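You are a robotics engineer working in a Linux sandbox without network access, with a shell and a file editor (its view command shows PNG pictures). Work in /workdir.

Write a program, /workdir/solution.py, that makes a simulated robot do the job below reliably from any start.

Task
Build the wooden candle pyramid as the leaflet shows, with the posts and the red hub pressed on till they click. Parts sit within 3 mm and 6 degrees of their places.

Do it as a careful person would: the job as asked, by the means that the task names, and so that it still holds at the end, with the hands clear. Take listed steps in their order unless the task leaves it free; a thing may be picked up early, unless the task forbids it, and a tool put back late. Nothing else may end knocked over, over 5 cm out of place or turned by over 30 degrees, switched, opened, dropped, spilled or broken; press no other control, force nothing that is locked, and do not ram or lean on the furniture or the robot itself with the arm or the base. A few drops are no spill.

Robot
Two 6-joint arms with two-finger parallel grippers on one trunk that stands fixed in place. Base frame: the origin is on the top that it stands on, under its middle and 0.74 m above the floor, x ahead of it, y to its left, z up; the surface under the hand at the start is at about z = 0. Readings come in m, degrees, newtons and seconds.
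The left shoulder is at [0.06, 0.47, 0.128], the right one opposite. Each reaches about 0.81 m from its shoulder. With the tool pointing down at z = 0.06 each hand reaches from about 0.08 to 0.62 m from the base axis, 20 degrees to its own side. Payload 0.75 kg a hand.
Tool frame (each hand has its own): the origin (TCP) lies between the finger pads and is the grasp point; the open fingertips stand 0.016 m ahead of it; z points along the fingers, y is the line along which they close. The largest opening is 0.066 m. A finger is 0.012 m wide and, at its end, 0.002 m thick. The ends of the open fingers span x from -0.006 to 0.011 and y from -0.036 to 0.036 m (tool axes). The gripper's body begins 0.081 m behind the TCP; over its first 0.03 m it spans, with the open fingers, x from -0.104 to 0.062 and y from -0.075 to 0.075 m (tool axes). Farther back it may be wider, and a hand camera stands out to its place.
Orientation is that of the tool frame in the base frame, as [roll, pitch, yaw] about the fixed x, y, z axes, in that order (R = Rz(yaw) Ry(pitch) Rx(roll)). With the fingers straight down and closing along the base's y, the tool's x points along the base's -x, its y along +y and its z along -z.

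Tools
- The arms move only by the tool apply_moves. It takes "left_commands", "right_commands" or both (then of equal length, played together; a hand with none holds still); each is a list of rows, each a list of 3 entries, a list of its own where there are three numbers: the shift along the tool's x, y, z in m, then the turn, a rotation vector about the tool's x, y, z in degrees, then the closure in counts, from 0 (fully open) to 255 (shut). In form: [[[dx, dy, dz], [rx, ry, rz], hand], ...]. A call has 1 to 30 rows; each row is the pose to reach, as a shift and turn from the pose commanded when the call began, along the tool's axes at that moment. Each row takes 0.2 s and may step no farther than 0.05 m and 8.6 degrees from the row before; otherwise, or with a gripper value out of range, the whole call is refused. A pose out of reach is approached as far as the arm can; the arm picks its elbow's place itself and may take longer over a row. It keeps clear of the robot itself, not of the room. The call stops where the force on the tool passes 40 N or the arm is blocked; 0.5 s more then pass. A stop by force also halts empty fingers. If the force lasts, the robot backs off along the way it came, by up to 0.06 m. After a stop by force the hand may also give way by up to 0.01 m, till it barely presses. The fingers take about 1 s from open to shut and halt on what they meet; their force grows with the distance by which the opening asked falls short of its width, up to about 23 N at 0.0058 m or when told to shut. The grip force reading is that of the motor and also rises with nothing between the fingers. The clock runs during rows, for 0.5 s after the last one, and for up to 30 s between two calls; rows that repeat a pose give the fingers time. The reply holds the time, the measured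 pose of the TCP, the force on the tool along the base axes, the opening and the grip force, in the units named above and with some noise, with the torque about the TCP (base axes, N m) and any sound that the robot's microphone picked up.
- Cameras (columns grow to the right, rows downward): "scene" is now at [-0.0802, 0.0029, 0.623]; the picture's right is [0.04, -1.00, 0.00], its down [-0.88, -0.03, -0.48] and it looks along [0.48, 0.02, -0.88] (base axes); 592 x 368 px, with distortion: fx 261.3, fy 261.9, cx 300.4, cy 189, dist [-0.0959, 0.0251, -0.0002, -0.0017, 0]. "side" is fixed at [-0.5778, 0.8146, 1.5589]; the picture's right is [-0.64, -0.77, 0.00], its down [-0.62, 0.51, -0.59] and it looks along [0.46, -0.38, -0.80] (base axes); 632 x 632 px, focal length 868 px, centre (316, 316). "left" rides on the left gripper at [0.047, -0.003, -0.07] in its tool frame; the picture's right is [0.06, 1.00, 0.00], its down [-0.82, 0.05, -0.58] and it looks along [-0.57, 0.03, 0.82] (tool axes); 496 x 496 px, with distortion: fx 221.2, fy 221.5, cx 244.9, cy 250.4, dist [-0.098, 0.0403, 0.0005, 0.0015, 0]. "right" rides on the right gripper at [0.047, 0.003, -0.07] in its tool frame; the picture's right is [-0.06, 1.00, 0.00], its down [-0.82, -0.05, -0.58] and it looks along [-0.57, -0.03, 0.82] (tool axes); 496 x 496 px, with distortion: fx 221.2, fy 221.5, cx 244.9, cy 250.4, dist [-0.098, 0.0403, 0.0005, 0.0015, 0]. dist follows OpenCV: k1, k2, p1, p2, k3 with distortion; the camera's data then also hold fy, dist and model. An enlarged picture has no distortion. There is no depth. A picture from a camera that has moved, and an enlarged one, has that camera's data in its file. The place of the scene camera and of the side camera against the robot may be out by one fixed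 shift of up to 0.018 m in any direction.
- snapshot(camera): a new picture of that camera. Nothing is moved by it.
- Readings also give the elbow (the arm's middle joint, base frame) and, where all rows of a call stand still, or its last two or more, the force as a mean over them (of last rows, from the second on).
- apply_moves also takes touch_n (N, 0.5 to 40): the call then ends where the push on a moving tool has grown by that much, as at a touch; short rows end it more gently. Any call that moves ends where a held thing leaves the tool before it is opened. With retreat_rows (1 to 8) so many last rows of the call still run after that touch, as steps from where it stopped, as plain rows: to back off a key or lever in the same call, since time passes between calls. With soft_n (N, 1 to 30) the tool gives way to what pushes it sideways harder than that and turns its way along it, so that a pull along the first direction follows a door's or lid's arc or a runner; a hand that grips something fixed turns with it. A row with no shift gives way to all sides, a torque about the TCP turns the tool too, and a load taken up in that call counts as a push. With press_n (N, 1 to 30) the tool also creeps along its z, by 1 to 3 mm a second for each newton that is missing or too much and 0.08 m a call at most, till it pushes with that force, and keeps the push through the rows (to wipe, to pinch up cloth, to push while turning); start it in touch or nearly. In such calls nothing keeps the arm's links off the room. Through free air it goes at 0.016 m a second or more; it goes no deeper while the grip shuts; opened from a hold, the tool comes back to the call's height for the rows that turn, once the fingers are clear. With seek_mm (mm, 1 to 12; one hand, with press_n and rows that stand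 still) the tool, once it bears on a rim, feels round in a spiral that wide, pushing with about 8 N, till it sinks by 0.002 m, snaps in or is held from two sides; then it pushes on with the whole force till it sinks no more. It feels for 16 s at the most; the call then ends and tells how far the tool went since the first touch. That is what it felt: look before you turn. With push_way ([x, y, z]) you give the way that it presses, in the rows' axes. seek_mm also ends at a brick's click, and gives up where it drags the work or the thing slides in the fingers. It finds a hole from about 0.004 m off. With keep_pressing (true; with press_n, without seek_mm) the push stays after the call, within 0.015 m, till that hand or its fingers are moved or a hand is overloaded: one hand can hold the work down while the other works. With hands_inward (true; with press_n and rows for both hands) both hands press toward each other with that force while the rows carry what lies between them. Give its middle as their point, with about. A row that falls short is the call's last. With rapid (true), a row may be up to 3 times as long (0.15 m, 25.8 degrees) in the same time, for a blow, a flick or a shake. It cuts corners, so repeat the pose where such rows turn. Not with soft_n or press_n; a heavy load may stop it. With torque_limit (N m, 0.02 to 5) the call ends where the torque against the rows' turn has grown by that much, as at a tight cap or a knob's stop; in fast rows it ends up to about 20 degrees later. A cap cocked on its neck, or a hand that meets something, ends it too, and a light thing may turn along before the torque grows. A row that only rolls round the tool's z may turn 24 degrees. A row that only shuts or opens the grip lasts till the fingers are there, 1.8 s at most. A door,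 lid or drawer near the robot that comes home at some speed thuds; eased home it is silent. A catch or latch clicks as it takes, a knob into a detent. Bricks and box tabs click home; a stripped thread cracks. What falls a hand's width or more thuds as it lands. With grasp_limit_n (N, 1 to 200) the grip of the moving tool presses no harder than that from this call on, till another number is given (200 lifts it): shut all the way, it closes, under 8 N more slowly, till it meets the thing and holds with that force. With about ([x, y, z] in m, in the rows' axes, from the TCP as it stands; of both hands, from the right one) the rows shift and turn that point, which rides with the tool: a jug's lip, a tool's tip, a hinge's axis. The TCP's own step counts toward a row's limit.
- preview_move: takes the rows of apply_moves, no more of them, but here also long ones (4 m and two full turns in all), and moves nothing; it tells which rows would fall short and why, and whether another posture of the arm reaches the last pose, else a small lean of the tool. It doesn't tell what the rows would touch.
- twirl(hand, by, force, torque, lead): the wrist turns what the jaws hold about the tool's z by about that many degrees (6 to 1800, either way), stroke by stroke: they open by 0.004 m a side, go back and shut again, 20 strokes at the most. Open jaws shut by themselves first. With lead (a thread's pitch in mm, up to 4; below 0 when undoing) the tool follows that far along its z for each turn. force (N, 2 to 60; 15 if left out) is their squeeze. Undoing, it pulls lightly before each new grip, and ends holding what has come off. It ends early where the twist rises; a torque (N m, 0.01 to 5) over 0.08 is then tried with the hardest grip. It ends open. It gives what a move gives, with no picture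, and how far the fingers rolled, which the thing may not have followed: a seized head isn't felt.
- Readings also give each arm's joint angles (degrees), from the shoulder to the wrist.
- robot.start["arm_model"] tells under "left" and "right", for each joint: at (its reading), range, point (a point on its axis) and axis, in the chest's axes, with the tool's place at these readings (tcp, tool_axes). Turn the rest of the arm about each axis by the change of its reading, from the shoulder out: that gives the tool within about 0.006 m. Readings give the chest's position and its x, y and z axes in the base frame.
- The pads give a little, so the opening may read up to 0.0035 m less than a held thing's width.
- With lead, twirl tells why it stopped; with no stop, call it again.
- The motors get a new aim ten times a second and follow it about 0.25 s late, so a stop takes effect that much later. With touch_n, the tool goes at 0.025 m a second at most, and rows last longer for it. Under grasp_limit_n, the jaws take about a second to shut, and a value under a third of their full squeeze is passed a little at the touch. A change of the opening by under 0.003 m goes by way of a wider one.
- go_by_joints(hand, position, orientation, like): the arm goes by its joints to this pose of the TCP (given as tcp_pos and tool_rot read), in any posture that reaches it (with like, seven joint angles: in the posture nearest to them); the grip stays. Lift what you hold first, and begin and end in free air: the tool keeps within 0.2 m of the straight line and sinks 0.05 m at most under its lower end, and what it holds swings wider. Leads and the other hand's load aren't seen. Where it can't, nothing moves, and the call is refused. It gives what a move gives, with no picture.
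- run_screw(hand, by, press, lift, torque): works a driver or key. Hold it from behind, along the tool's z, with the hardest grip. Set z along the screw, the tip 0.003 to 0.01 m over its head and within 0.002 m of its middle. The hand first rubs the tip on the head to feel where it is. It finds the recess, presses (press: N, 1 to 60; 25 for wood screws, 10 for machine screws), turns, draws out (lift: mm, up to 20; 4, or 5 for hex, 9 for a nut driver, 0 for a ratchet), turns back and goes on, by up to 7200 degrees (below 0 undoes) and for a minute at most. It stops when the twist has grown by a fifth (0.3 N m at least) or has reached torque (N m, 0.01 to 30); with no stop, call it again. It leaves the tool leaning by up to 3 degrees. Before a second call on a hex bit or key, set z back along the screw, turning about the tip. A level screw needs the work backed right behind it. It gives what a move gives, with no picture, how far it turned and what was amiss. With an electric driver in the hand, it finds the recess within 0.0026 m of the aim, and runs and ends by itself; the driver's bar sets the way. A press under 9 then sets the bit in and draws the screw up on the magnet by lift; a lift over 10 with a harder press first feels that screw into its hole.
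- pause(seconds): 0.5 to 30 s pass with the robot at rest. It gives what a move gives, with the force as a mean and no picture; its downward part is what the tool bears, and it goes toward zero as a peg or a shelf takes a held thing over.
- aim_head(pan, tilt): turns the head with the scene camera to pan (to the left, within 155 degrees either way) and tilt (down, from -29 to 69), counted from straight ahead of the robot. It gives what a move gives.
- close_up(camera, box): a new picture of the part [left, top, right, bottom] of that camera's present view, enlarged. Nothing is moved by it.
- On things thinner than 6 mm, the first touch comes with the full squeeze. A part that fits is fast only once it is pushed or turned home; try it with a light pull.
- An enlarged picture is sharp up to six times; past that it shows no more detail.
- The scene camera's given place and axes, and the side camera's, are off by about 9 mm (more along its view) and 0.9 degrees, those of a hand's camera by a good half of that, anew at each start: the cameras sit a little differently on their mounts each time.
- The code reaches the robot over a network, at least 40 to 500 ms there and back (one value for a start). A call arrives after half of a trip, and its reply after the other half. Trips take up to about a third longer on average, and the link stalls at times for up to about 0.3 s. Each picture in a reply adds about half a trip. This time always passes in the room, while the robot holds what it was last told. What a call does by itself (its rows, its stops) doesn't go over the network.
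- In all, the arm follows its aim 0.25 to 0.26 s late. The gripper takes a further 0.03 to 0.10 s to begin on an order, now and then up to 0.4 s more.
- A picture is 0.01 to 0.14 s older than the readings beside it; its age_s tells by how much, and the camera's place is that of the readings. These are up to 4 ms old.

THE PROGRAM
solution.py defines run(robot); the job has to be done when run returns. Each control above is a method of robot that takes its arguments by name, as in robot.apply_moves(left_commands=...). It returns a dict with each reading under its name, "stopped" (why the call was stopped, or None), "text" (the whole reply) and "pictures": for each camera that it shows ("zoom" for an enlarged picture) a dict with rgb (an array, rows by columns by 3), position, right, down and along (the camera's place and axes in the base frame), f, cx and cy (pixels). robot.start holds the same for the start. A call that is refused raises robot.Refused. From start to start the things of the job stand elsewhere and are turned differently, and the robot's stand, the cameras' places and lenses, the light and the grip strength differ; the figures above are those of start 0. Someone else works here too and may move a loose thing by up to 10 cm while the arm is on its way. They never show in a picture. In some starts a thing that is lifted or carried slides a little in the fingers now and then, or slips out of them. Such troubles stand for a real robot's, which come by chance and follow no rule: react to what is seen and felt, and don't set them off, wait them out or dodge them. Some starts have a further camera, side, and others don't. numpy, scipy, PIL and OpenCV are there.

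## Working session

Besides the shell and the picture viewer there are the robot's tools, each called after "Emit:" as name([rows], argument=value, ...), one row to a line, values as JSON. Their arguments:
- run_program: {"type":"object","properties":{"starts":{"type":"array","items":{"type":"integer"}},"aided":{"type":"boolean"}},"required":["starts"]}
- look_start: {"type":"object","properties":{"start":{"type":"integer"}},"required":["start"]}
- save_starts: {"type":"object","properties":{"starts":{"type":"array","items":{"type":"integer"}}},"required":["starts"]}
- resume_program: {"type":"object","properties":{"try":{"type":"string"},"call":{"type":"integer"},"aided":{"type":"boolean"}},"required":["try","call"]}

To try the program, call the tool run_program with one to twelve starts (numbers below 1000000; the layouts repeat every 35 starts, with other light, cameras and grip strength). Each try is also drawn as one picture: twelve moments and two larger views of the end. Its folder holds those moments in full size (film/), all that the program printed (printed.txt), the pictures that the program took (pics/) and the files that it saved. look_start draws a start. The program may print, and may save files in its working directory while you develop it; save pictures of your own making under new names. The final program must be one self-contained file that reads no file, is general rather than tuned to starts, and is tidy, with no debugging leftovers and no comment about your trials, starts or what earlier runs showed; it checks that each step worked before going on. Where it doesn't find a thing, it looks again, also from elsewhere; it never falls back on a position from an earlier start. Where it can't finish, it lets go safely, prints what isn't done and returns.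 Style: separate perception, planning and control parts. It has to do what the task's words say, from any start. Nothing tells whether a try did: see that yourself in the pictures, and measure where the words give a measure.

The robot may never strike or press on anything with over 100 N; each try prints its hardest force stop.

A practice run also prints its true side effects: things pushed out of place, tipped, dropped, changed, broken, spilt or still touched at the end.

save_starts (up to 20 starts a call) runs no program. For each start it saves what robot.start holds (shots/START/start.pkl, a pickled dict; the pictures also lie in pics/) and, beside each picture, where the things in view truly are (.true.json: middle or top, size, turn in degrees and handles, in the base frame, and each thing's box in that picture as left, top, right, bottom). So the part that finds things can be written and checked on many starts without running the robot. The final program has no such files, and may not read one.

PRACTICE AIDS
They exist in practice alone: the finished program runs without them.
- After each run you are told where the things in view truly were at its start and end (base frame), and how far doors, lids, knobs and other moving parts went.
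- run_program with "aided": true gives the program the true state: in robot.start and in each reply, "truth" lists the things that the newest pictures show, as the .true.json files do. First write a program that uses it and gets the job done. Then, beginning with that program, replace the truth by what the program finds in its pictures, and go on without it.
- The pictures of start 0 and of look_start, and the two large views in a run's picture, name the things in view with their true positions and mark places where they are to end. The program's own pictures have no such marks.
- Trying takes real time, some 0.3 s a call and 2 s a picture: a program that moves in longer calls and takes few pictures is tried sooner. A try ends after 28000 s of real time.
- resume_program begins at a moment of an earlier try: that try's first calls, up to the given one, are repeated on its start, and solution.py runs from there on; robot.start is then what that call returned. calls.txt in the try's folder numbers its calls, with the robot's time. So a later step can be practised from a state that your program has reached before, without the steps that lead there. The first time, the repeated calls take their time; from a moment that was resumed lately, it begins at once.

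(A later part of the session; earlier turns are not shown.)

```bash
cd /workdir; cat src/d_vision.py src/e_arm.py src/f_belief.py
```

```text
# ======================================================================================
# Perception: pictures, and fitting a solid's outline to them
# ======================================================================================

def ramp(value, width):
    return 0.5 + 0.5 * np.tanh(value / (2 * width))


class Palette:
    """One camera's colour cast, taken from the green of the table."""

    def __init__(self, rgb):
        self.cast = np.array([-0.17, -0.2], np.float32)
        for _ in range(3):
            red, blue, light = self.tones(rgb[::3, ::3])
            green = (red < 0.09) & (np.abs(blue) < 0.14) & (light > 3.8)
            if green.mean() > 0.03:
                self.cast += [np.median(red[green]), np.median(blue[green])]

    def tones(self, rgb):
        logs = np.log(rgb.astype(np.float32) + 6)
        return logs[..., 0] - logs[..., 1] - self.cast[0], logs[..., 2] - logs[..., 1] - self.cast[1], logs.max(-1)

    def likeness(self, rgb):
        """For each material, how much each pixel looks like it (0 to 1)."""
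        red, blue, light = self.tones(cv2.GaussianBlur(rgb, (0, 0), 0.6))
        glare = ramp(light - 5.5, 0.02)
        grey = ramp(red - 0.1, 0.02) * ramp(0.38 - red, 0.03) * ramp(blue + 0.07, 0.03)
        dark = ramp(4.1 - light, 0.1)
        looks = np.empty((10,) + red.shape, np.float32)
        looks[TABLE] = ramp(0.12 - red, 0.02) * ramp(blue + 0.25, 0.04) * (1 - glare)
        looks[WOOD] = (ramp(red - 0.23 + 0.15 * glare, 0.03) * ramp(0.72 - red, 0.04)
                       * ramp(0.02 - blue, 0.03) * ramp(blue + 0.62, 0.05))
        looks[RED] = ramp(red - 0.63, 0.05) * ramp(blue + 0.25, 0.05)
        looks[WHITE] = np.maximum(grey, glare * ramp(blue + 0.07, 0.03)) * ramp(light - 4.2, 0.1)
        looks[BLACK] = looks[GRIPPER] = ramp(4.35 - light, 0.1) * ramp(0.5 - red, 0.05) * ramp(red - 0.07, 0.03)
        looks[BRASS] = ramp(red - 0.05, 0.05) * ramp(-0.5 - blue + 0.3 * glare, 0.06)
        looks[STEEL] = ramp(red - 0.04, 0.03) * ramp(0.4 - red, 0.03) * ramp(blue + 0.15, 0.04)
        looks[HOLE] = np.maximum(dark, 0.4 * looks[RED])
        looks[BROWN] = ramp(red - 0.36, 0.03) * ramp(0.72 - red, 0.04) * ramp(blue + 0.16, 0.03)
        return looks


class View:
    """An undistorted picture. Points are given in the camera's frame."""

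    def __init__(self, picture, palette):
        self.focal, self.centre = picture['f'], np.array([picture['cx'], picture['cy']])
        self.rgb = picture['rgb']
        if 'dist' in picture:
            lens = np.array([[self.focal, 0, self.centre[0]], [0, picture['fy'], self.centre[1]], [0, 0, 1]])
            plain = np.array([[self.focal, 0, self.centre[0]], [0, self.focal, self.centre[1]], [0, 0, 1]])
            self.rgb = cv2.undistort(self.rgb, lens, np.array(picture['dist']), None, plain)
        self.size = np.array(self.rgb.shape[1::-1])
        self.colour = cv2.cvtColor(self.rgb.astype(np.float32) / 255, cv2.COLOR_RGB2Lab)
        self.looks = palette.likeness(self.rgb)

    def project(self, points):
        return points[..., :2] / np.maximum(points[..., 2:], 1e-3) * self.focal + self.centre

    def rays(self, pixels):
        return unit(np.c_[(pixels - self.centre) / self.focal, np.ones(len(pixels))])

    def holds(self, pixels, margin=3):
        return ((pixels >= margin) & (pixels < self.size - 1 - margin)).all(-1)

    def like(self, material, pixels):
        column, row = np.moveaxis(np.clip(np.rint(pixels), 0, self.size - 1).astype(int), -1, 0)
        return self.looks[material, row, column]


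def cast_all(bodies, rays):
    """Distance, material, normal and index of the first of the (solid, frame) pairs on each ray."""
    count = len(rays)
    far, material, normal, which = np.full(count, np.inf), np.full(count, TABLE), np.zeros((count, 3)), np.full(count, -1)
    for index, (solid, frame) in enumerate(bodies):
        middle, radius = solid.bounds()
        middle = carry(frame, middle)
        near = np.flatnonzero(middle @ middle - np.maximum(rays @ middle, 0) ** 2 < radius ** 2)
        if len(near):
            reach, stuff, facing = solid.cast(inverse(frame)[:3, 3], rays[near] @ frame[:3, :3])
            first = reach < far[near]
            near = near[first]
            far[near], material[near], normal[near], which[near] = reach[first], stuff[first], facing[first], index
    return far, material, normal, which


class Outline:
    """Points on the visible edges of a solid in one view, with the material on either side."""

    def __init__(self, view, solid, frame, others=(), count=260):
        self.view = view
        eye = inverse(frame)[:3, 3]
        scale = norm(carry(frame, solid.bounds()[0])) / view.focal
        points, tangents = solid.contours(eye, max(2.5 * scale, solid.bounds()[1] / 45))
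        keep = view.holds(view.project(carry(frame, points)))
        points, tangents = points[keep], tangents[keep]
        keep = solid.cast(eye, unit(points - eye))[0] > np.linalg.norm(points - eye, axis=1) - 0.6
        points, tangents = points[keep], tangents[keep]
        seen = carry(frame, points)
        pixels = view.project(seen)
        along = unit(view.project(carry(frame, points + 0.1 * tangents)) - pixels)
        normals = np.c_[-along[:, 1], along[:, 0]]
        bodies = [(solid, frame), *others]
        back, front = (cast_all(bodies, view.rays(pixels + side * normals)) for side in (-0.8, 0.8))
        distance = np.linalg.norm(seen, axis=1)
        hidden = np.zeros(len(points), bool)
        for side in (-3, 3) if len(others) else ():
            far, material = cast_all(others, view.rays(pixels + side * normals))[:2]
            hidden |= (far < distance - 1.5) | ((material == GRIPPER) & (far < distance + 12))
        with np.errstate(invalid='ignore'):
            step = np.abs(back[0] - front[0]) > 5
        crease = (back[2] * front[2]).sum(1) < 0.45
        shows = (back[1] != front[1]) | ((step | crease) & (back[1] != GRIPPER))
        keep = np.flatnonzero(shows & ~hidden & ((back[3] == 0) | (front[3] == 0)))
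        keep = keep[np.linspace(0, len(keep) - 1, min(count, len(keep))).astype(int)]
        self.points, self.pixels, self.normals = points[keep], pixels[keep], normals[keep]
        self.sides = np.c_[back[1][keep], front[1][keep]]
        self.own = np.c_[back[3][keep] == 0, front[3][keep] == 0]
        self.plain = self.sides[:, 0] == self.sides[:, 1]
        self.frame, self.scale = frame, scale

    def search(self, reach, choices=4):
        """Finds the likeliest picture edges across each point."""
        view, steps = self.view, np.arange(-reach - 3, reach + 4)
        line = self.pixels[:, None] + self.normals[:, None] * steps[:, None]
        along = np.c_[self.normals[:, 1], -self.normals[:, 0]][:, None]
        colour = sum(cv2.remap(view.colour, (line + along * aside).astype(np.float32), None, cv2.INTER_LINEAR,
                               borderMode=cv2.BORDER_REPLICATE) for aside in (-1.5, 0, 1.5)) / 3
        slope = np.linalg.norm((colour[:, 2:] - colour[:, :-2]) * (0.6, 1, 1), axis=2)
        before, peak, after = slope[:, 1:-3], slope[:, 2:-2], slope[:, 3:-1]
        offset = steps[3:-3] + np.clip(0.5 * (before - after) / np.minimum(before - 2 * peak + after, -1e-6), -0.5, 0.5)
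        score = ((peak >= before) & (peak > after) & (peak > 1.2)) * peak / (peak + 4)
        length = 2 * reach + 1
        for side, starts in enumerate(((0, 1, 2), (4, 5, 6))):
            mine, theirs = (view.like(self.sides[:, k, None], line) for k in (side, 1 - side))
            near = np.max([mine[:, k:k + length] for k in starts], axis=0)
            alien = 1 - np.min([theirs[:, k:k + length] for k in starts], axis=0)
            score = score * np.where(self.own[:, side, None], 0.1 + 0.9 * near, 0.15 + 0.85 * np.maximum(near, 0.6 * alien))
        lighter = colour[:, 5:-1, 0] - colour[:, 1:-5, 0]
        gloomy = np.isin(self.sides, (HOLE, BLACK, GRIPPER)).astype(int)
        score = score * np.where(lighter * (gloomy[:, :1] - gloomy[:, 1:]) < 0, 0.2, 1)
        score = score * np.where(self.plain, 0.5, 1)[:, None]
        best = np.argsort(-score / (1 + (offset / reach) ** 2), axis=1)[:, :choices]
        self.offsets, self.scores = np.take_along_axis(offset, best, 1), np.take_along_axis(score, best, 1)
        return self

    def agreement(self):
        return float((self.scores / (1 + (self.offsets / 2.5) ** 2)).max(1).mean()) if len(self.points) else 0.0

    def misses(self, frame, blur):
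        """Each point's distance from its best edge, that edge's score, and how a step moves the point."""
        seen = carry(frame, self.points)
        gaps = self.offsets - ((self.view.project(seen) - self.pixels) * self.normals).sum(1)[:, None]
        best = (self.scores / (1 + (gaps / blur) ** 2)).argmax(1)[:, None]
        gain = self.view.focal / seen[:, 2:]
        push = (gain * np.c_[self.normals, -(self.normals * seen[:, :2]).sum(1) / seen[:, 2]]) @ frame[:3, :3]
        return (np.take_along_axis(gaps, best, 1)[:, 0], np.take_along_axis(self.scores, best, 1)[:, 0],
                np.c_[push, np.radians(np.cross(self.points, push))])

    def scan(self, offsets, width):
        """How well the colours on both sides of the outline agree with each shift (camera frame)."""
        use = np.flatnonzero(~self.plain)
        use = use[::max(1, len(use) // 70)]
        if len(use) < 6:
            return np.zeros(len(offsets))
        pixels = self.view.project(carry(self.frame, self.points[use]) + offsets[:, None])
        agree = 1
        for side, sign in enumerate((-1, 1)):
            probe = pixels + sign * width * self.normals[use]
            mine, theirs = (self.view.like(self.sides[use, k], probe) for k in (side, 1 - side))
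            agree = agree * np.where(self.own[use, side], mine, np.maximum(mine, 0.6 * (1 - theirs)))
        return (agree * self.view.holds(pixels)).mean(1)


class Fit:
    """A solid's frame in the camera, refined on its edges from a start and a Gaussian prior."""

    ROUNDS = ((12, (8, 5, 3)), (6, (3, 2, 1.5)), (3, (1.2, 0.9, 0.9)))

    def __init__(self, sights, prior, spread, start=None, rounds=ROUNDS):
        self.frame = prior if start is None else start
        self.support, self.count, self.surprise = 0.0, 0, 0.0
        stiffness = np.linalg.inv(spread)
        for reach, blurs in rounds:
            outlines = [Outline(view, solid, self.frame, others) for view, solid, others in sights]
            self.outlines = outlines = [line.search(reach) for line in outlines if len(line.points) >= 8]
            if not outlines:
                self.support = 0.0
                return
            for blur in blurs:
                gap, score, slopes = map(np.concatenate, zip(*(line.misses(self.frame, blur) for line in outlines)))
                weight = score / (1 + (gap / blur) ** 2) ** 2 * min(1, 30 / len(gap))
                self.information, pull = slopes.T @ (slopes * weight[:, None]), slopes.T @ (weight * gap)
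                step = np.linalg.solve(self.information + stiffness, pull + stiffness @ difference(self.frame, prior))
                self.frame, self.pull = nudge(self.frame, step), pull - self.information @ step
        worth = np.where(np.concatenate([line.plain for line in outlines]), 0.3, 1)
        found = np.minimum(score / worth.clip(0.5) / 0.35, 1) / (1 + (gap / 1.3) ** 4)
        self.support, self.count = float(found @ worth / worth.sum()), float(worth.sum())
        step = difference(prior, self.frame)
        self.surprise = float(np.sqrt(step @ stiffness @ step))

    def merit(self):
        return self.support * self.count / (self.count + 10) - 0.002 * self.surprise ** 2

    def trusted(self):
        return self.support > 0.5 and self.count >= 14 and self.surprise < 7


# ======================================================================================
# The arms' kinematics
# ======================================================================================

SIDES = {'left': 1, 'right': -1}
ELBOW = np.array([59.55, 0, 300])
FOREARM, WRIST_TO_TCP = 300, 199.8
JOINT_AXES = (Z, Y, Y, Z, Y, Z)
JOINT_RANGE = np.array([(-170, 170), (-100, 68), (16, 170), (-170, 170), (-100, 122), (-170, 170)])


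class Kinematics:
    """One arm. Its joints turn about z, y, y, z, y, z; with all at zero it points straight up."""

    def __init__(self, side):
        self.shoulder = np.array([60, 470 * side, 128.0])
        self.links = (self.shoulder, 0 * Z, ELBOW, FOREARM * Z, 0 * Z, 0 * Z)

    def frames(self, joints):
        """The frame after each joint, and last the tool's."""
        frames = [np.eye(4)]
        for link, axis, angle in zip(self.links, JOINT_AXES, joints):
            frames.append(frames[-1] @ pose(rot(axis * angle), link))
        return frames[1:] + [frames[-1] @ shift(z=WRIST_TO_TCP)]

    def forward(self, joints):
        return self.frames(joints)[-1]

    def jacobian(self, joints):
        """The tool's step, in its own axes, for a degree of each joint."""
        *frames, tool = self.frames(joints)
        axes = np.array([frame[:3, :3] @ axis for frame, axis in zip(frames, JOINT_AXES)])
        levers = tool[:3, 3] - np.array([frame[:3, 3] for frame in frames])
        return np.c_[np.radians(np.cross(axes, levers)) @ tool[:3, :3], axes @ tool[:3, :3]].T

    def solve(self, tool):
        """The joints for a tool pose, elbow up and wrist bent down; None if it is too far."""
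        wrist = tool[:3, 3] - WRIST_TO_TCP * tool[:3, 2] - self.shoulder
        out, upper = np.hypot(wrist[0], wrist[1]), norm(ELBOW)
        cosine = (out ** 2 + wrist[2] ** 2 - upper ** 2 - FOREARM ** 2) / (2 * upper * FOREARM)
        if abs(cosine) > 1:
            return None
        bend, offset = np.arccos(cosine), np.arctan2(ELBOW[0], ELBOW[2])
        lean = np.arctan2(out, wrist[2]) - np.arctan2(FOREARM * np.sin(bend), upper + FOREARM * cosine)
        swing, lean, bend = bearing(wrist), np.degrees(lean - offset), np.degrees(bend + offset)
        rest = (rot(Z * swing) @ rot(Y * (lean + bend))).T @ tool[:3, :3]
        return np.array([swing, lean, bend, bearing(rest[:, 2]), np.degrees(np.arccos(np.clip(rest[2, 2], -1, 1))),
                         bearing((-rest[2, 0], rest[2, 1]))])


def aimed(yaw, pitch=0.0, roll=0.0):
    """A tool orientation: fingers down, leaning by pitch toward yaw, with the camera behind them."""
    return rot(Z * yaw) @ rot(Y * (180 - pitch)) @ rot(X * roll)


# ======================================================================================
# Perception: one joint belief about where the hands, the cameras and the things are
# ======================================================================================

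class Body:
    """Anything with a pose. Its uncertain frame follows a known link from its parent."""

    def __init__(self, belief, kind=None):
        self.belief, self.kind = belief, kind
        self.parent, self.link, self.frame = None, np.eye(4), np.eye(4)
        self.slot = belief.enrol(self)

    def world(self):
        local = self.link @ self.frame
        return local if self.parent is None else self.parent.world() @ local

    def slopes(self):
        """The step, in its own axes, that each unknown of the belief gives this body."""
        result = np.zeros((6, len(self.belief.spread)))
        if self.parent is not None:
            result = adjoint(inverse(self.link @ self.frame)) @ self.parent.slopes()
        result[:, self.slot] += np.eye(6)
        return result

    def correct(self, step):
        self.frame = nudge(self.frame, step)

    def put(self, parent, frame, doubt, about=None):
        """Forgets what was known and sets the body anew."""
        self.parent, self.frame = parent, frame
        self.belief.spread[self.slot, :] = self.belief.spread[:, self.slot] = 0
        self.loosen(doubt, about)
        return self

    def loosen(self, doubt, about=None):
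        """Adds doubt: shifts and turns in the frame `about`, by default the parent's axes at the body."""
        about = shift(*self.frame[:3, 3]) if about is None else about
        steps = adjoint(inverse(self.frame) @ about) * doubt
        self.belief.spread[self.slot, self.slot] += steps @ steps.T

    def fade(self, keep, doubt):
        """Lets a passing error die away and a new one of the same size take its place."""
        self.frame = nudge(np.eye(4), keep * difference(np.eye(4), self.frame))
        self.belief.spread[self.slot, :] *= keep
        self.belief.spread[:, self.slot] *= keep
        self.belief.spread[self.slot, self.slot] += (1 - keep ** 2) * np.diag(np.square(doubt))


class Linkage(Body):
    """An arm's end. Its unknowns are the offsets of the joints from their readings."""

    def __init__(self, belief, kinematics):
        super().__init__(belief)
        self.kinematics, self.joints, self.offsets = kinematics, np.zeros(6), np.zeros(6)
        belief.spread[self.slot, self.slot] = np.diag(np.square([0.8, 0.6, 0.8, 2.5, 1.5, 2.5]))

    def world(self):
        return self.kinematics.forward(self.joints + self.offsets)

    def slopes(self):
        result = np.zeros((6, len(self.belief.spread)))
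        result[:, self.slot] = self.kinematics.jacobian(self.joints + self.offsets)
        return result

    def correct(self, step):
        self.offsets = self.offsets + step


class Belief:
    """A Kalman filter with six unknowns for each body."""

    MODEL_ERROR = np.diag(np.square([0.12, 0.12, 0.12, 0.12, 0.12, 0.12]))

    def __init__(self):
        self.bodies, self.spread = [], np.zeros((0, 0))

    def enrol(self, body):
        self.bodies.append(body)
        self.spread = np.pad(self.spread, (0, 6))
        return slice(len(self.spread) - 6, len(self.spread))

    def between(self, viewer, body):
        """The body's frame in the viewer's, its covariance, and its slopes."""
        frame = inverse(viewer.world()) @ body.world()
        slopes = body.slopes() - adjoint(inverse(frame)) @ viewer.slopes()
        return frame, slopes @ self.spread @ slopes.T, slopes

    def learn(self, viewer, body, fit):
        frame, spread, slopes = self.between(viewer, body)
        temper = np.linalg.inv(np.eye(6) + fit.information @ self.MODEL_ERROR)
        information = temper @ fit.information
        pull = temper @ fit.pull + information @ difference(frame, fit.frame)
        gain = self.spread @ slopes.T @ np.linalg.inv(np.eye(6) + information @ spread)
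        for other, step in zip(self.bodies, (gain @ pull).reshape(-1, 6)):
            other.correct(step)
        self.spread = self.spread - gain @ information @ slopes @ self.spread
        self.spread = (self.spread + self.spread.T) / 2
```

```bash
cd /workdir; cat src/g_eyes.py src/h_space.py src/i_control.py
```

```text
# ======================================================================================
# Perception: taking pictures and measuring known things in them
# ======================================================================================

def camera_frame(picture):
    left, _, right = np.linalg.svd(np.c_[picture['right'], picture['down'], picture['along']])
    return pose(left @ right, 1000 * np.array(picture['position']))


class Camera(Body):
    def __init__(self, belief, name, picture):
        super().__init__(belief)
        self.name, self.palette = name, Palette(picture['rgb'])
        self.size = np.array(picture['rgb'].shape[1::-1])
        self.lens = np.array([[picture['f'], 0, picture['cx']], [0, picture.get('fy', picture['f']), picture['cy']], [0, 0, 1]])
        self.distortion = np.array(picture.get('dist', np.zeros(5)), float)

    def box_round(self, points, margin):
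        """The part of the picture, in its proportions, that shows these points of the world."""
        seen = carry(inverse(self.world()), points)
        seen = np.c_[np.clip(seen[:, :2] / seen[:, 2:].clip(10), -1.3, 1.3), np.ones(len(seen))]
        pixels = cv2.projectPoints(seen, np.zeros(3), np.zeros(3), self.lens, self.distortion)[0][:, 0]
        low, high = np.clip(pixels.min(0) - margin, 0, self.size), np.clip(pixels.max(0) + margin, 0, self.size)
        size = self.size * np.clip(((high - low) / self.size).max(), 1 / 6, 1)
        corner = np.clip((low + high - size) / 2, 0, self.size - size)
        return [int(value) for value in (*corner, *(corner + size))]


class Eyes:
    """Measures things with the cameras and corrects the belief."""

    def __init__(self, rig, things):
        self.rig, self.belief, self.things = rig, rig.belief, things

    def take(self, camera, box):
        picture = self.rig.call('close_up', camera=camera.name, box=box)['pictures']['zoom']
        if camera.name in self.rig.hands:
            self.rig.hands[camera.name].follow(camera_frame(picture) @ inverse(camera.link))
        else:
            camera.link = camera_frame(picture)
        return View(picture, camera.palette)

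    def frame(self, camera, bodies, slack=0):
        """A close-up of these things, with room for the doubt about them."""
        points = np.vstack([carry(body.world(), body.kind.cloud) for body in bodies])
        for body in bodies:
            frame, spread, _ = self.belief.between(camera, body)
            slack = max(slack, 2.5 * np.sqrt(np.diag(spread)[:3].max()) * camera.lens[0, 0] / norm(frame[:3, 3]))
        return self.take(camera, camera.box_round(points, 8 + slack))

    def others(self, camera, body=None):
        """All else that may show or hide something, in the camera's frame."""
        shapes = [(thing.kind.solid, thing.world()) for thing in self.things if thing is not body]
        for hand in self.rig.hands.values():
            shapes += hand.shapes()[:1] if hand.camera is camera else hand.shapes()
        eye = inverse(camera.world())
        return [(solid, eye @ frame) for solid, frame in shapes + [(STAND, np.eye(4))]]

    def fit(self, camera, view, body, turning=False):
        prior, spread, _ = self.belief.between(camera, body)
        spread = spread + Belief.MODEL_ERROR
        sight = (view, body.kind.solid, self.others(camera, body))
        best = Fit([sight], prior, spread)
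        start = best_shift(sight, prior, spread)
        if norm(start[:3, 3] - best.frame[:3, 3]) > 1.5:
            best = max(best, Fit([sight], prior, spread, start), key=Fit.merit)
        if turning:
            starts = [best.frame @ spin(angle) for angle in np.arange(0, body.kind.period, 7.5) - body.kind.period / 2]
            start = max(starts, key=lambda start: Outline(*sight[:2], start, sight[2]).search(4).agreement())
            best = Fit([sight], prior @ spin(difference(prior, start)[5]), spread, start, Fit.ROUNDS[1:])
        return best

    def measure(self, camera, view, body, turning=False):
        """Fits the thing near where it is believed to be; tells whether it was there."""
        fit = self.fit(camera, view, body, turning)
        if not fit.trusted():
            return False
        if turning:
            body.frame = body.frame @ spin(difference(self.belief.between(camera, body)[0], fit.frame)[5])
        self.belief.learn(camera, body, fit)
        return True

    def look(self, camera, *bodies):
        view = self.frame(camera, bodies)
        return [self.measure(camera, view, body) for body in bodies]

    def find_mount(self, hand):
        """Finds where the camera sits on the hand from the fingers, seen at two openings."""
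        sights = []
        for gap in (26, 56):
            hand.set_gap(gap)
            view = self.take(hand.camera, [int(side) for side in hand.camera.size.take([0, 1, 0, 1]) * (0.22, 0.2, 0.78, 0.76)])
            sights.append((view, make_fingers(hand.gap, False), ()))
        prior = start = inverse(hand.camera.link)
        for reach, step, width in ((18, 2, 6), (2, 0.5, 3)):
            offsets = grid(*[np.arange(-reach, reach + step, step)] * 3)
            scores = sum(Outline(view, solid, start).scan(offsets, width) for view, solid, _ in sights)
            start = moved(start, offsets[scores.argmax()])
        fit = Fit(sights, prior, np.diag(np.square([7, 7, 7, 0.6, 0.6, 0.6])), start)
        if fit.support > 0.45:
            hand.camera.put(hand, prior @ inverse(fit.frame), (0.15, 0.15, 0.2, 0.1, 0.1, 0.1))
        return fit.support > 0.45


def best_shift(sight, frame, spread):
    """The frame, shifted within its doubt to where the colours along the outline agree best."""
    view, solid, others = sight
    outline = Outline(view, solid, frame, others)
    sizes, axes = np.linalg.eigh(frame[:3, :3] @ spread[:3, :3] @ frame[:3, :3].T)
    middle, radius = solid.bounds()
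    middle = carry(frame, middle)
    across = np.maximum(np.linalg.norm(np.cross(axes.T, unit(middle)), axis=1), radius / norm(middle))
    stride = max(1.5 * outline.scale, (np.sqrt(sizes.clip(0)) * across).max() / 6)
    counts = (3 * np.sqrt(sizes.clip(0)) * across / stride).astype(int)
    offsets = grid(*(np.arange(-count, count + 1) for count in counts)) * (stride / across) @ axes.T
    return moved(frame, offsets[outline.scan(offsets, max(2, stride / outline.scale)).argmax()])


# ======================================================================================
# Planning: free space, and routes through it
# ======================================================================================

PALM_CLOUD = PALM.cloud(10)
LINK_CLOUDS = [link.cloud(22) for link in LINKS]


@functools.lru_cache(32)
def hand_cloud(gap):
    """Points on the gripper, and the room that each should keep."""
    tips, whole = make_fingers(gap, False).cloud(4), make_fingers(gap).cloud(9)
    points = np.vstack([tips, whole[whole[:, 2] < -30.5], PALM_CLOUD])
    return points, np.interp(points[:, 2], (-90, -30, 10), (7, 4, 1))


class Space:
    """What one arm must keep clear of, with its fingers at a gap and perhaps a load in them."""

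    def __init__(self, kinematics, shapes, walls, gap, load=np.zeros((0, 3))):
        self.kinematics, self.walls = kinematics, walls
        points, margins = hand_cloud(round(gap))
        self.tool_points = np.vstack([points, load])
        self.margins = np.r_[margins, np.ones(len(load)), np.full(sum(map(len, LINK_CLOUDS[1:])), 12)]
        self.shapes = [(solid, inverse(frame), carry(frame, solid.bounds()[0])) for solid, frame in shapes]

    def room(self, joints, enough=25):
        """The least spare room of the arm in this posture; below 0 it does not fit."""
        if joints is None or (joints < JOINT_RANGE[:, 0]).any() or (joints > JOINT_RANGE[:, 1]).any():
            return -np.inf
        frames = self.kinematics.frames(joints)
        tool = carry(frames[-1], self.tool_points)
        points = np.vstack([tool] + [carry(frame, cloud) for frame, cloud in zip(frames[1:], LINK_CLOUDS[1:])])
        free = np.minimum(points[:, 2], np.minimum(self.walls[0] - points[:, 0], points[:, 1] - self.walls[1]))
        least = min(enough, (free - self.margins).min())
        own = [(solid, inverse(frame), carry(frame, solid.bounds()[0])) for solid, frame in zip(LINKS[:3], frames)]
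        squares = (points ** 2).sum(1)
        for shapes, count in ((self.shapes, len(points)), (own, len(tool))):
            for solid, inward, middle in shapes:
                reach = solid.bounds()[1] + max(least, 0) + 12
                near = np.flatnonzero(squares[:count] - 2 * points[:count] @ middle + middle @ middle < reach ** 2)
                if len(near):
                    least = min(least, (solid.distance(carry(inward, points[near])) - self.margins[near]).min())
        return least

    def room_at(self, *tools, enough=25):
        """The least room at these tool poses."""
        for tool in tools:
            enough = self.room(self.kinematics.solve(tool), enough)
            if enough < 0:
                break
        return enough

    def room_along(self, tool, way, enough=25):
        """The least room on a straight way from this pose."""
        return self.room_at(*(moved(tool, way * share) for share in np.linspace(0, 1, int(norm(way) / 12) + 2)), enough=enough)

    def route(self, start, goal, margin=14):
        """Postures from start to goal, joined by straight lines of the joints; None if there are none."""
        ends = [(self.kinematics.forward(joints)[:3, 3], self.room(joints)) for joints in (start, goal)]

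        def clear(first, second):
            count = int(joint_travel(second - first) / 14) + 2
            for share in np.arange(1, count) * 0.618034 % 1:
                joints = first + (second - first) * share
                place = self.kinematics.forward(joints)[:3, 3]
                need = min(margin, *(min(room, 8) - 1 + 0.1 * norm(place - end) for end, room in ends))
                if self.room(joints, need) < need:
                    return False
            return True

        if clear(start, goal):
            return [goal]
        leaving = [via for via in self.detours(start, goal) if self.room(via) >= margin and clear(start, via)][:12]
        arriving = [via for via in self.detours(goal, start) if self.room(via) >= margin and clear(via, goal)][:12]
        ways = [[first, second, goal] for first in [start] + leaving for second in [goal] + arriving]
        for way in sorted(ways[1:], key=lambda way: sum(map(joint_travel, np.diff([start] + way, axis=0)))):
            if clear(*way[:2]):
                return [joints for joints in way[:2] if joints is not start and joints is not goal] + [goal]
        return None

    def detours(self, joints, other):
        """Postures above and behind this one, and on the way to the other."""
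        tool = self.kinematics.forward(joints)
        inward = -heading(joints[0])
        ways = [Z * 40, Z * 90, Z * 150, Z * 50 + inward * 50, Z * 100 + inward * 100, Z * 90 - inward * 90, -60 * tool[:3, 2]]
        vias = [self.kinematics.solve(moved(tool, way)) for way in ways]
        for lean, bend in ((0, 70), (-12, 85), (10, 45), (-10, 55)):
            vias += [np.array([joints[0], lean, bend, 0, 70, twist]) for twist in (joints[5], other[5])]
        return [via for via in vias if via is not None]


def joint_travel(change):
    """Roughly how far the gripper's points move for this change of the joints."""
    return norm(change * (9, 9, 6, 3.5, 3.5, 2))


# ======================================================================================
# Control: the link to the robot, and the hands
# ======================================================================================

class Setback(Exception):
    """A step did not go as planned."""


class Rig:
    """Every call goes through here, so that the belief follows the readings."""

    def __init__(self, robot):
        self.robot, self.belief, self.reading = robot, Belief(), robot.start
        self.hands = {name: Hand(self, name) for name in SIDES}
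        picture = robot.start['pictures']['scene']
        mast = Body(self.belief).put(None, np.eye(4), (8, 8, 8, 0.1, 0.1, 0.1))
        self.head = Camera(self.belief, 'scene', picture).put(mast, np.eye(4), (6, 6, 9, 1, 1, 1))
        self.head.link = camera_frame(picture)

    def call(self, name, **arguments):
        reply = getattr(self.robot, name)(**arguments)
        if 'left_tcp_pos' in reply:
            self.reading = reply
            for hand in self.hands.values():
                hand.follow(hand.read_pose())
        return reply


class Hand(Body):
    """One gripper. Poses given to it are true ones; it allows for offsets, sag and friction."""

    FULL_GAP = 66
    WANDER = (0.5, 0.5, 0.5, 0.2, 0.2, 0.2)
    FRICTION = np.array([0.08, 0.72, 0.52, 0.15, 0.2, 0.12])

    def __init__(self, rig, name):
        super().__init__(rig.belief)
        self.rig, self.name, self.kinematics = rig, name, Kinematics(SIDES[name])
        self.arm = Linkage(rig.belief, self.kinematics)
        self.put(self.arm, np.eye(4), self.WANDER)
        self.link = shift(0.9, 0.2, 0.9)
        self.follow(self.read_pose())
        picture = rig.reading['pictures'][name]
        self.camera = Camera(rig.belief, name, picture).put(self, np.eye(4), (5, 5, 5, 0.5, 0.5, 0.5))
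        self.camera.link = inverse(self.read_pose()) @ camera_frame(picture)
        self.sag, self.drag = np.array([0, 0.9, 0.35, 0, 0.1, 0]), np.zeros(6)
        self.order, self.closure, self.load = None, 0, None

    def read(self, what):
        return np.array(self.rig.reading[f'{self.name}_{what}'], float)

    def read_pose(self):
        return pose(Rotation.from_euler('xyz', self.read('tool_rot'), degrees=True).as_matrix(), 1000 * self.read('tcp_pos'))

    @property
    def gap(self):
        return round(1000 * float(self.read('finger_gap')), 1)

    def follow(self, read_pose):
        joints = self.kinematics.solve(read_pose)
        if joints is not None:
            self.fade(np.exp(-max(np.abs(joints - self.arm.joints).max() - 0.2, 0) / 25), self.WANDER)
            self.arm.joints = joints

    def joints(self):
        """The posture in which an ideal arm would hold the tool where this one does."""
        return self.kinematics.solve(self.world())

    def shapes(self):
        tool = self.world()
        frames = self.kinematics.frames(self.arm.joints + self.arm.offsets)
        return [(make_fingers(round(2 * self.gap) / 2), tool), (PALM, tool), *zip(LINKS, frames)]

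    def take_over(self):
        """Makes the commanded pose a known one: the present. Only in free air."""
        self.order = self.kinematics.forward(self.arm.joints - self.sag)
        self.rig.call('go_by_joints', hand=self.name, position=list(self.order[:3, 3] / 1000),
                      orientation=list(Rotation.from_matrix(self.order[:3, :3]).as_euler('xyz', degrees=True)),
                      like=list(self.read('joint angles')))

    def send(self, orders, **options):
        """Plays commanded poses, as the motors read them."""
        for first in range(0, len(orders), 30):
            steps = [difference(self.order, order) for order in orders[first:first + 30]]
            rows = [[list(step[:3] / 1000), list(step[3:]), self.closure] for step in steps]
            reply = self.rig.call('apply_moves', **{f'{self.name}_commands': rows}, **options)
            self.order = self.read_pose() if reply['stopped'] else orders[first + len(rows) - 1]
            if reply['stopped']:
                break
        return reply

    def orders_for(self, tools):
        """Commanded poses that lead the true tool through these poses."""
        orders, last = [], self.arm.joints
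        for tool in tools:
            joints = self.kinematics.solve(tool @ inverse(self.link @ self.frame))
            if joints is None:
                raise Setback('a pose is out of reach')
            joints = joints - self.arm.offsets
            self.drag = np.clip(self.drag + (joints - last) / 0.12, -1, 1)
            orders.append(self.kinematics.forward(joints - self.sag + self.FRICTION * self.drag))
            last = joints
        return orders

    def play(self, tools, rest=1, **options):
        orders = [self.order]
        for order in self.orders_for(tools):
            step = difference(orders[-1], order)
            count = int(max(norm(step[:3]) / 48, norm(step[3:]) / 8.3)) + 1
            orders += [nudge(orders[-1], step * (k + 1) / count) for k in range(count)]
        return self.send(orders[1:] + orders[-1:] * rest, **options)

    def move(self, tools):
        """Goes through these poses in free air, and learns from where it comes to rest."""
        before = self.arm.joints
        reply = self.play(tools)
        if reply['stopped']:
            raise Setback(f'the {self.name} arm was stopped: {reply["stopped"]}')
        sag = self.arm.joints - self.kinematics.solve(self.order) + self.FRICTION * self.drag
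        self.sag = self.sag + np.where(np.abs(self.arm.joints - before) > 1, 0.6, 0.3) * np.clip(sag - self.sag, -1, 1)

    def line(self, tool, stride):
        start = self.world()
        step = difference(start, tool)
        count = int(max(norm(step[:3]), 4 * norm(step[3:])) / stride) + 1
        return [nudge(start, step * (k + 1) / count) for k in range(count)]

    def glide(self, tool, stride=12):
        self.move(self.line(tool, stride))

    def travel(self, postures):
        """Follows a route, easing in and out of each leg."""
        tools, last = [], self.joints()
        for joints in postures:
            count = int(max(joint_travel(joints - last) / 30, np.abs(joints - last).max() / 6)) + 2
            shares = np.arange(1, count + 1) / count
            tools += [self.kinematics.forward(last + (joints - last) * share)
                      for share in shares - 0.06 * np.sin(2 * np.pi * shares)]
            last = joints
        self.move(tools)

    def set_gap(self, gap, **options):
        self.closure = int(np.clip(round(255 * (1 - gap / self.FULL_GAP)), 0, 255))
        return self.send([self.order] * (2 + int(abs(gap - self.gap) / 12)), **options)
```

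```bash
cd /workdir; cat dev/lib.py dev/exp.py solution.py dev/mont.py; ls runs runs/011*; cat runs/011*/log.txt
```

```text
import glob, pickle, time, sys, os, json
for _f in sorted(glob.glob('/workdir/src/*.py')):
    exec(compile(open(_f).read(), _f, 'exec'))
np.set_printoptions(precision=2, suppress=True, linewidth=200)
def tile(ims, path, size=330, cols=4):
    out=[]
    for im in ims:
        s=size/max(im.shape[:2]); im=cv2.resize(im,None,fx=s,fy=s,interpolation=cv2.INTER_AREA if s<1 else cv2.INTER_CUBIC)
        c=np.zeros((size,size,3),np.uint8); c[:min(size,im.shape[0]),:min(size,im.shape[1])]=im[:size,:size]; out.append(c)
    cols=min(cols,len(out))
    while len(out)%cols: out.append(out[0]*0)
    cv2.imwrite(path,np.vstack([np.hstack(out[i:i+cols]) for i in range(0,len(out),cols)])[:,:,::-1])
def draw(view, bodies, im=None, colour=(0,255,255), others=(), text=None):
    im=view.rgb.copy() if im is None else im
    for solid,frame in bodies:
        o=Outline(view,solid,frame,others,count=600)
        for p in o.pixels: cv2.circle(im,tuple(np.round(p*16).astype(int)),10,colour,-1,cv2.LINE_AA,4)
    if text: cv2.putText(im,text,(4,18),0,0.6,(255,255,0),2)
    return im
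def cam_of(p): 
    u,_,vt=np.linalg.svd(np.c_[p['right'],p['down'],p['along']]); return pose(u@vt,np.array(p['position'])*1000)
def tool_of(r,h): return pose(Rotation.from_euler('xyz',r[h+'_tool_rot'],degrees=True).as_matrix(),np.array(r[h+'_tcp_pos'])*1000)
def truth_of(i):
    T={}
    for c in ('scene','side','left','right'):
        p=f'/workdir/shots/{i}/pics/000_{c}.true.json'
        if os.path.exists(p):
            j=json.load(open(p)); j=j if isinstance(j,list) else j.get('things',j)
            for t in j: T[(t['name'],tuple(t['centre']))]=t
    return list(T.values())
"""experiment harness: aided start, real perception/control"""
exec(open('/workdir/dev/lib.py').read())
KINDS={'pyramid base':BASE,'turntable':TURNTABLE,'wooden snowman':SNOWMAN,'small red candle':CANDLE,'red crossbar':CROSSBAR,'wooden vane':VANE,'turned post':POST}
LOG=open('log.txt','w'); MOVES=[]
def log(*a): print(*a,file=LOG,flush=True)
def truth_frame(t):
    c=np.array(t['centre'])*1000; k=KINDS[t['name']]
    if k is VANE:
        R=rot(Z*t['yaw'])@(rot(Y*t['tilt']) if t['tilt']<15 else rot(X*-33))
        return pose(R,c-R@[46,0,3])
    return shift(c[0],c[1],c[2]-t['size'][2]*500)@spin(t['yaw'])
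_fit=Eyes.fit; NFIT=[0]
def fit_logged(self,camera,view,body,turning=False):
    prior=self.belief.between(camera,body)[0]; t=time.time(); f=_fit(self,camera,view,body,turning); NFIT[0]+=1
    log(f'  fit {NFIT[0]} {camera.name} {body.kind.name} sup {f.support:.2f} n {f.count:.0f} sur {f.surprise:.1f}',difference(prior,f.frame),f'{time.time()-t:.1f}s')
    os.makedirs('fits',exist_ok=True)
    cv2.imwrite(f'fits/{NFIT[0]:03d}.jpg',draw(view,[(body.kind.solid,f.frame)],others=self.others(camera,body),text=f'{NFIT[0]} {body.kind.name} {f.support:.2f}')[:,:,::-1])
    return f
Eyes.fit=fit_logged
_call=Rig.call; NCALL=[0]
def call_logged(self,name,**k):
    before={h:x.arm.joints for h,x in self.hands.items()}; r=_call(self,name,**k); NCALL[0]+=1
    if name=='apply_moves':
        h='left' if 'left_commands' in k else 'right'; x=self.hands[h]
        MOVES.append(dict(h=h,n=NCALL[0],before=before[h],after=x.arm.joints,orders=[x.kinematics.solve(nudge(x.order,np.r_[np.array(w[0])*1000,w[1]])) for w in k[h+'_commands']],F=r[h+'_ft_force'],t=r['time']))
        extra=[l for l in r['text'].split('\n') if not l.startswith(('left','right','time','chest','head'))]
        if extra: log('  TEXT',NCALL[0],extra)
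    return r
Rig.call=call_logged
class Exp:
    def __init__(s,robot,extra=()):
        s.rig=Rig(robot); s.things=[]; s.eyes=Eyes(s.rig,s.things); s.walls=(780,-600); s.L,s.R=s.rig.hands['left'],s.rig.hands['right']
        for t in robot.start['truth']:
            k=KINDS[t['name']]; s.add(k,truth_frame(t),(1.5,1.5,.1,.05,.05,2) if k is not VANE else (3,3,1,3,3,3))
        for k,f in extra: s.add(k,f,(8,8,.1,.05,.05,3))
        s.base=s.all(BASE)[0]
    def add(s,k,f,d):
        b=Body(s.rig.belief,k).put(None,f,d); s.things.append(b); return b
    def all(s,k): return [t for t in s.things if t.kind is k]
    def space(s,hand,gap=None,skip=(),load=True):
        sh=[(t.kind.solid,t.world()) for t in s.things if t not in skip and t is not hand.load]+[(STAND,np.eye(4))]
        sh+=[x for h in s.rig.hands.values() if h is not hand for x in h.shapes()]
        pts=carry(hand.load.frame,hand.load.kind.cloud) if load and hand.load else np.zeros((0,3))
        return Space(hand.kinematics,sh,s.walls,hand.gap if gap is None else gap,pts)
    def go(s,hand,tool):
        t=time.time(); sp=s.space(hand); q=hand.kinematics.solve(tool); way=sp.route(hand.joints(),q)
        log('go',hand.name,tool[:3,3],q,'room',round(sp.room(hand.joints()),1),round(sp.room(q),1),'vias',way and len(way),f'{time.time()-t:.1f}s')
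        hand.travel(way); s.err(hand,tool)
    def err(s,hand,tool,tag=''):
        w=hand.world(); log('  at',NCALL[0],tag,w[:3,3]-tool[:3,3],rotvec(w[:3,:3]@tool[:3,:3].T),'F',hand.read('ft_force'),'gap',hand.gap,hand.read('grip_force'),'sag',hand.sag)
    def park(s,hand): s.go(hand,pose(aimed(-12*SIDES[hand.name],10),(350,420*SIDES[hand.name],235)))
    def setup(s):
        for h in (s.L,s.R): h.take_over(); s.park(h); log('mount',s.eyes.find_mount(h),difference(np.eye(4),h.camera.frame))
    def calibrate(s,h):
        b=s.base.world()[:3,3]; a=bearing(b-h.kinematics.shoulder)
        for dy,p,d in((45,15,150),(0,35,200),(-45,15,150)):
            s.go(h,pose(aimed(a+dy,p),b-heading(a+dy)*d*.75+Z*170)); s.eyes.look(h.camera,s.base); log('offsets',h.arm.offsets)
    def truth(s,name=None):
        for t in s.rig.reading.get('truth',[]):
            if name in t['name']: log('  TRUTH',t['name'],np.array(t['centre'])*1000,t['yaw'],t['tilt'])
    def scene(s,pts,m=10): return s.eyes.take(s.rig.head,s.rig.head.box_round(np.atleast_2d(pts),m))
    def shot(s,name,bodies,cam=None):
        cam=cam or s.rig.head; v=s.eyes.frame(cam,bodies,15); cv2.imwrite(f'shot_{name}.jpg',v.rgb[:,:,::-1])
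    def done(s): pickle.dump(MOVES,open('moves.pkl','wb'))
    def best(s,hand,tools,ways,gap,skip=()):
        sp=s.space(hand,gap,skip,False); out=[]
        for T in tools:
            q=hand.kinematics.solve(T); r=min(sp.room_along(T,w(T),8) for w in ways)
            if r>0: out.append((r-.03*abs(q[3])-.015*abs(q[5])-.1*max(0,40-q[2])-.1*max(0,40-q[4]),T))
        log('  options',len(out),'of',len(tools)); return max(out,key=lambda o:o[0])[1]
    def pick(s,hand,part,tools,gap,hover=45,force=None):
        T=s.best(hand,tools,[lambda T:-hover*T[:3,2],lambda T:Z*30],gap); grip=inverse(part.world())@T
        hand.set_gap(gap); s.go(hand,T@shift(z=-hover)); s.eyes.look(hand.camera,part)
        def target():
            W=part.world()@grip
            return pose(T[:3,:3],W[:3,3]) if part.kind not in(VANE,CROSSBAR) else W
        hand.glide(target()@shift(z=-18)); s.err(hand,target()@shift(z=-18),'near'); s.eyes.look(hand.camera,part)
        hand.glide(target(),6); s.err(hand,target(),'grasp')
        hand.set_gap(0,**({} if force is None else dict(grasp_limit_n=force))); s.err(hand,target(),'closed')
        part.put(hand,inverse(hand.world())@part.world(),(1.2,1,1.2,2,3,2),np.eye(4)); hand.load=part
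        hand.glide(moved(hand.world(),Z*35),8); s.err(hand,hand.world(),'lifted'); s.eyes.look(hand.camera,part)
        log('  in hand',difference(np.eye(4),inverse(part.frame)),'tilt',tilt_of(part.world()))
    def release(s,hand,parent,gap,way=None):
        part=hand.load; hand.set_gap(gap); s.err(hand,hand.world(),'opened')
        part.put(parent,inverse(parent.world())@part.world() if parent else part.world(),(1.5,1.5,3,3,3,3)); hand.load=None
        hand.glide(moved(hand.world(),-45*hand.world()[:3,2] if way is None else way),10); s.eyes.look(hand.camera,part); log('  placed',difference(np.eye(4),part.frame)); s.truth(part.kind.name)
    def align(s,hand,parent,seat,above,tol=.5,turn=1.2,n=5):
        """seat: frame in parent; bring the load's origin `above` mm over it"""
        part=hand.load
        def target():
            S=parent.world()@seat
            if part.kind not in (VANE,CROSSBAR): S=S@spin(yaw_of(inverse(S)@part.world()))
            return moved(S,Z*above)@inverse(part.frame)
        for i in range(n):
            hand.glide(target(),6)
            if i<2: s.eyes.look(hand.camera,part,parent)
            e=difference(target()@part.frame,part.world()); log('  align',NCALL[0],i,e,'sd',np.sqrt(np.diag(s.rig.belief.between(parent,part)[1])))
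            if i>0 and norm(e[:2])<tol and norm(e[3:5])<turn: break
            hand.glide(moved(target(),Z*14),14)
        return target
    def push(s,hand,parent,seat,depths,target,above):
        part=hand.load; T=target()
        for d in depths:
            r=hand.play(hand.line(moved(T,Z*(d-above)),3))
            e=difference(parent.world()@seat,part.world()); log('  push',NCALL[0],d,'->',e[:3],round(tilt_of(part.world()),1),'F',hand.read('ft_force'),hand.gap,r['stopped'])
def upright(part,z,pitch,depth=4): 
    return [moved(pose(aimed(y,pitch)),carry(part.world(),Z*z))@shift(-1,0,-depth) for y in range(-180,180,10)]
def places(hand,S,yaws=range(-180,180,10)): return [S@spin(y)@inverse(hand.load.frame) for y in yaws]
exec(open('/workdir/dev/exp.py').read())
def run(robot):
    e=Exp(robot,[(LEAFLET,shift(578,172)),(RACK,shift(418,305)),(HUB,shift(372,-495))]); R=e.R
    try:
        e.setup(); e.calibrate(R); log(e.rig.reading.keys()); e.eyes.look(e.rig.head,e.base)
        t=e.all(TURNTABLE)[0]
        e.pick(R,t,upright(t,62,30),40)
        seat=shift(z=WASHER_TOP); S=e.base.world()@seat
        T=e.best(R,places(R,S),[lambda T:Z*50,lambda T:-45*T[:3,2]],40)
        e.go(R,moved(T,Z*45)); e.eyes.look(R.camera,t,e.base)
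        tg=e.align(R,e.base,seat,17); e.eyes.look(e.rig.head,e.base,t); log(difference(S,t.world()))
        e.push(R,e.base,seat,(12,7,3,0,-3),tg,17); e.shot('turntable',[t])
        e.release(R,e.base,40)
    finally: e.done()
import sys, cv2, numpy as np, glob
# usage: mont.py out cols size files...
out, cols, size = sys.argv[1], int(sys.argv[2]), int(sys.argv[3])
a=[]
for f in sys.argv[4:]:
    im=cv2.imread(f); s=size/max(im.shape[:2]); im=cv2.resize(im,None,fx=s,fy=s,interpolation=cv2.INTER_AREA)
    cv2.putText(im,f.split('/')[-1][:-4],(3,14),0,0.45,(0,255,255),1); a.append(im)
H=max(i.shape[0] for i in a); W=max(i.shape[1] for i in a)
a=[cv2.copyMakeBorder(i,0,H-i.shape[0],0,W-i.shape[1],0) for i in a]
while len(a)%cols: a.append(np.zeros_like(a[0]))
cv2.imwrite(out,np.vstack([np.hstack(a[i:i+cols]) for i in range(0,len(a),cols)]))
runs:
001_start0
003_start0
004_start0
005_start0
006_start0
007_start0
008_start0
008_start5
008_start8
009_start0
009_start3
010_start0
011_start0

runs/011_start0:
calls.txt
film
film.png
fits
log.txt
moves.pkl
pics
printed.txt
solution.py
go left [350. 420. 235.] [ -9.49 -18.81 108.7   -0.44  80.12   2.55] room 15.0 12.0 vias 1 0.2s
  at 2  [-1.86 -0.76  2.35] [-0.22 -0.57  0.08] F [ 5.6 -0.5  3.2] gap 65.9 0.2 sag [-0.09  0.48  0.49 -0.02  0.03 -0.14]
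mount True [ 1.8   1.   -1.78  0.19  0.18 -0.18]
go right [ 350. -420.  235.] [  9.49 -18.81 108.7    0.44  80.12  -2.55] room 11.3 12.0 vias 3 0.8s
  at 9  [-2.25  0.05  2.55] [ 0.3  -0.45  0.04] F [6.  2.  3.4] gap 66.2 0.1 sag [-0.05  0.46  0.47  0.07  0.12 -0.07]
mount True [-0.07 -0.38  9.41 -0.19 -0.23  0.06]
go right [ 411.52 -122.13  170.5 ] [ 39.54  21.86  72.11  13.14  78.57 -61.19] room 11.7 11.2 vias 2 0.7s
  at 14  [-0.12  0.86 -6.2 ] [-0.46  0.32  0.04] F [-7.4 -5.9 -2.9] gap 55.9 0.1 sag [ 0.04  0.81  0.59 -0.02 -0.04 -0.04]
  fit 1 right base sup 0.91 n 228 sur 1.3 [-8.66  3.14  6.17  0.12  2.29 -1.09] 0.6s
offsets [ 0.58  0.06 -0.11 -2.15  0.75  0.37]
go right [ 305.74 -132.29  170.5 ] [ 53.96  -7.5  116.78   0.    35.72   0.  ] room 11.1 15.3 vias 1 0.2s
  at 16  [ 0.98 -1.16  1.89] [-0.06 -0.09  0.04] F [4.1 6.3 1. ] gap 55.9 0.1 sag [-0.11  0.71  0.46  0.07  0.21 -0.28]
  fit 2 right base sup 0.95 n 223 sur 1.1 [ 0.4  -0.45  0.66  0.15  0.33 -0.17] 0.3s
offsets [ 0.54  0.26 -0.43 -2.14  1.06 -0.02]
go right [282.87 -28.52 170.5 ] [ 68.38  21.86  72.11 -13.14  78.57  61.19] room 15.2 11.2 vias 1 0.2s
  at 18  [ 0.23  0.85 -2.75] [-0.1   0.07 -0.12] F [-2.5 -9.2 -3.9] gap 55.9 0.1 sag [-0.12  0.92  0.45  0.12  0.1  -0.22]
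  fit 3 right base sup 0.91 n 220 sur 1.9 [-1.38 -1.56 -3.17 -0.43  0.24  0.18] 0.3s
offsets [ 0.77  0.03 -0.37 -2.65  1.32  0.65]
dict_keys(['stopped', 'text', 'time', 'left_tcp_pos', 'left_tool_rot', 'left_ft_force', 'left_torque', 'left_finger_gap', 'left_grip_force', 'left_joint angles', 'left_elbow', 'right_tcp_pos', 'right_tool_rot', 'right_ft_force', 'right_torque', 'right_finger_gap', 'right_grip_force', 'right_joint angles', 'right_elbow', "right joints allow a turn about the tool's z of", 'chest position', 'chest axes', 'head pan, tilt', 'truth', 'pictures'])
  fit 4 scene base sup 0.83 n 224 sur 0.6 [ 3.97 -3.53 -1.78 -0.33 -0.35  0.24] 0.4s
  options 24 of 36
go right [ 475.79 -287.08  104.94] [ 24.8    5.98 112.32  -4.54  31.87   8.02] room 11.2 15.8 vias 3 1.1s
  at 22  [-0.32 -1.07 -0.98] [-0.13  0.42 -0.32] F [ 1.1 -0.6  3.3] gap 40.0 0.0 sag [-0.17  0.97  0.39  0.07  0.34 -0.05]
  fit 5 right turntable sup 0.76 n 259 sur 1.7 [ 1.54  1.87  0.68 -0.1   0.01 -0.86] 0.2s
  at 24 near [-0.3   1.24  0.22] [-0.11 -0.13  0.35] F [-5.9 -2.1  1.1] gap 40.0 0.0 sag [-0.11  0.97  0.39  0.04  0.29 -0.09]
  fit 6 right turntable sup 0.80 n 258 sur 1.0 [ 0.19 -0.08  0.49 -0.08 -0.   -0.1 ] 0.2s
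  at 26 grasp [0.47 1.66 1.67] [ 0.36 -0.49 -0.09] F [-4.6 -1.   0.7] gap 40.0 0.1 sag [-0.06  0.87  0.42 -0.01 -0.03  0.04]
  at 27 closed [0.8  1.51 0.53] [ 0.5  -0.32  0.02] F [-4.9 -1.8 -0.7] gap 12.2 23.5 sag [-0.06  0.87  0.42 -0.01 -0.03  0.04]
  at 28 lifted [0. 0. 0.] [0. 0. 0.] F [ 0.8  1.  -5.4] gap 12.2 23.2 sag [-0.07  1.    0.43  0.06  0.06 -0.2 ]
  fit 7 right turntable sup 0.88 n 259 sur 1.1 [ 0.27 -1.32  0.65 -0.3  -0.01  0.05] 0.9s
  in hand [ -0.02  -0.22  65.87 167.29  26.12 -45.43] tilt 0.43199980673275773
  options 18 of 36
go right [392.56 -11.99 130.35] [55.01 23.7  80.99 -3.98 45.1   7.73] room 14.5 10.8 vias None 1.7s
```

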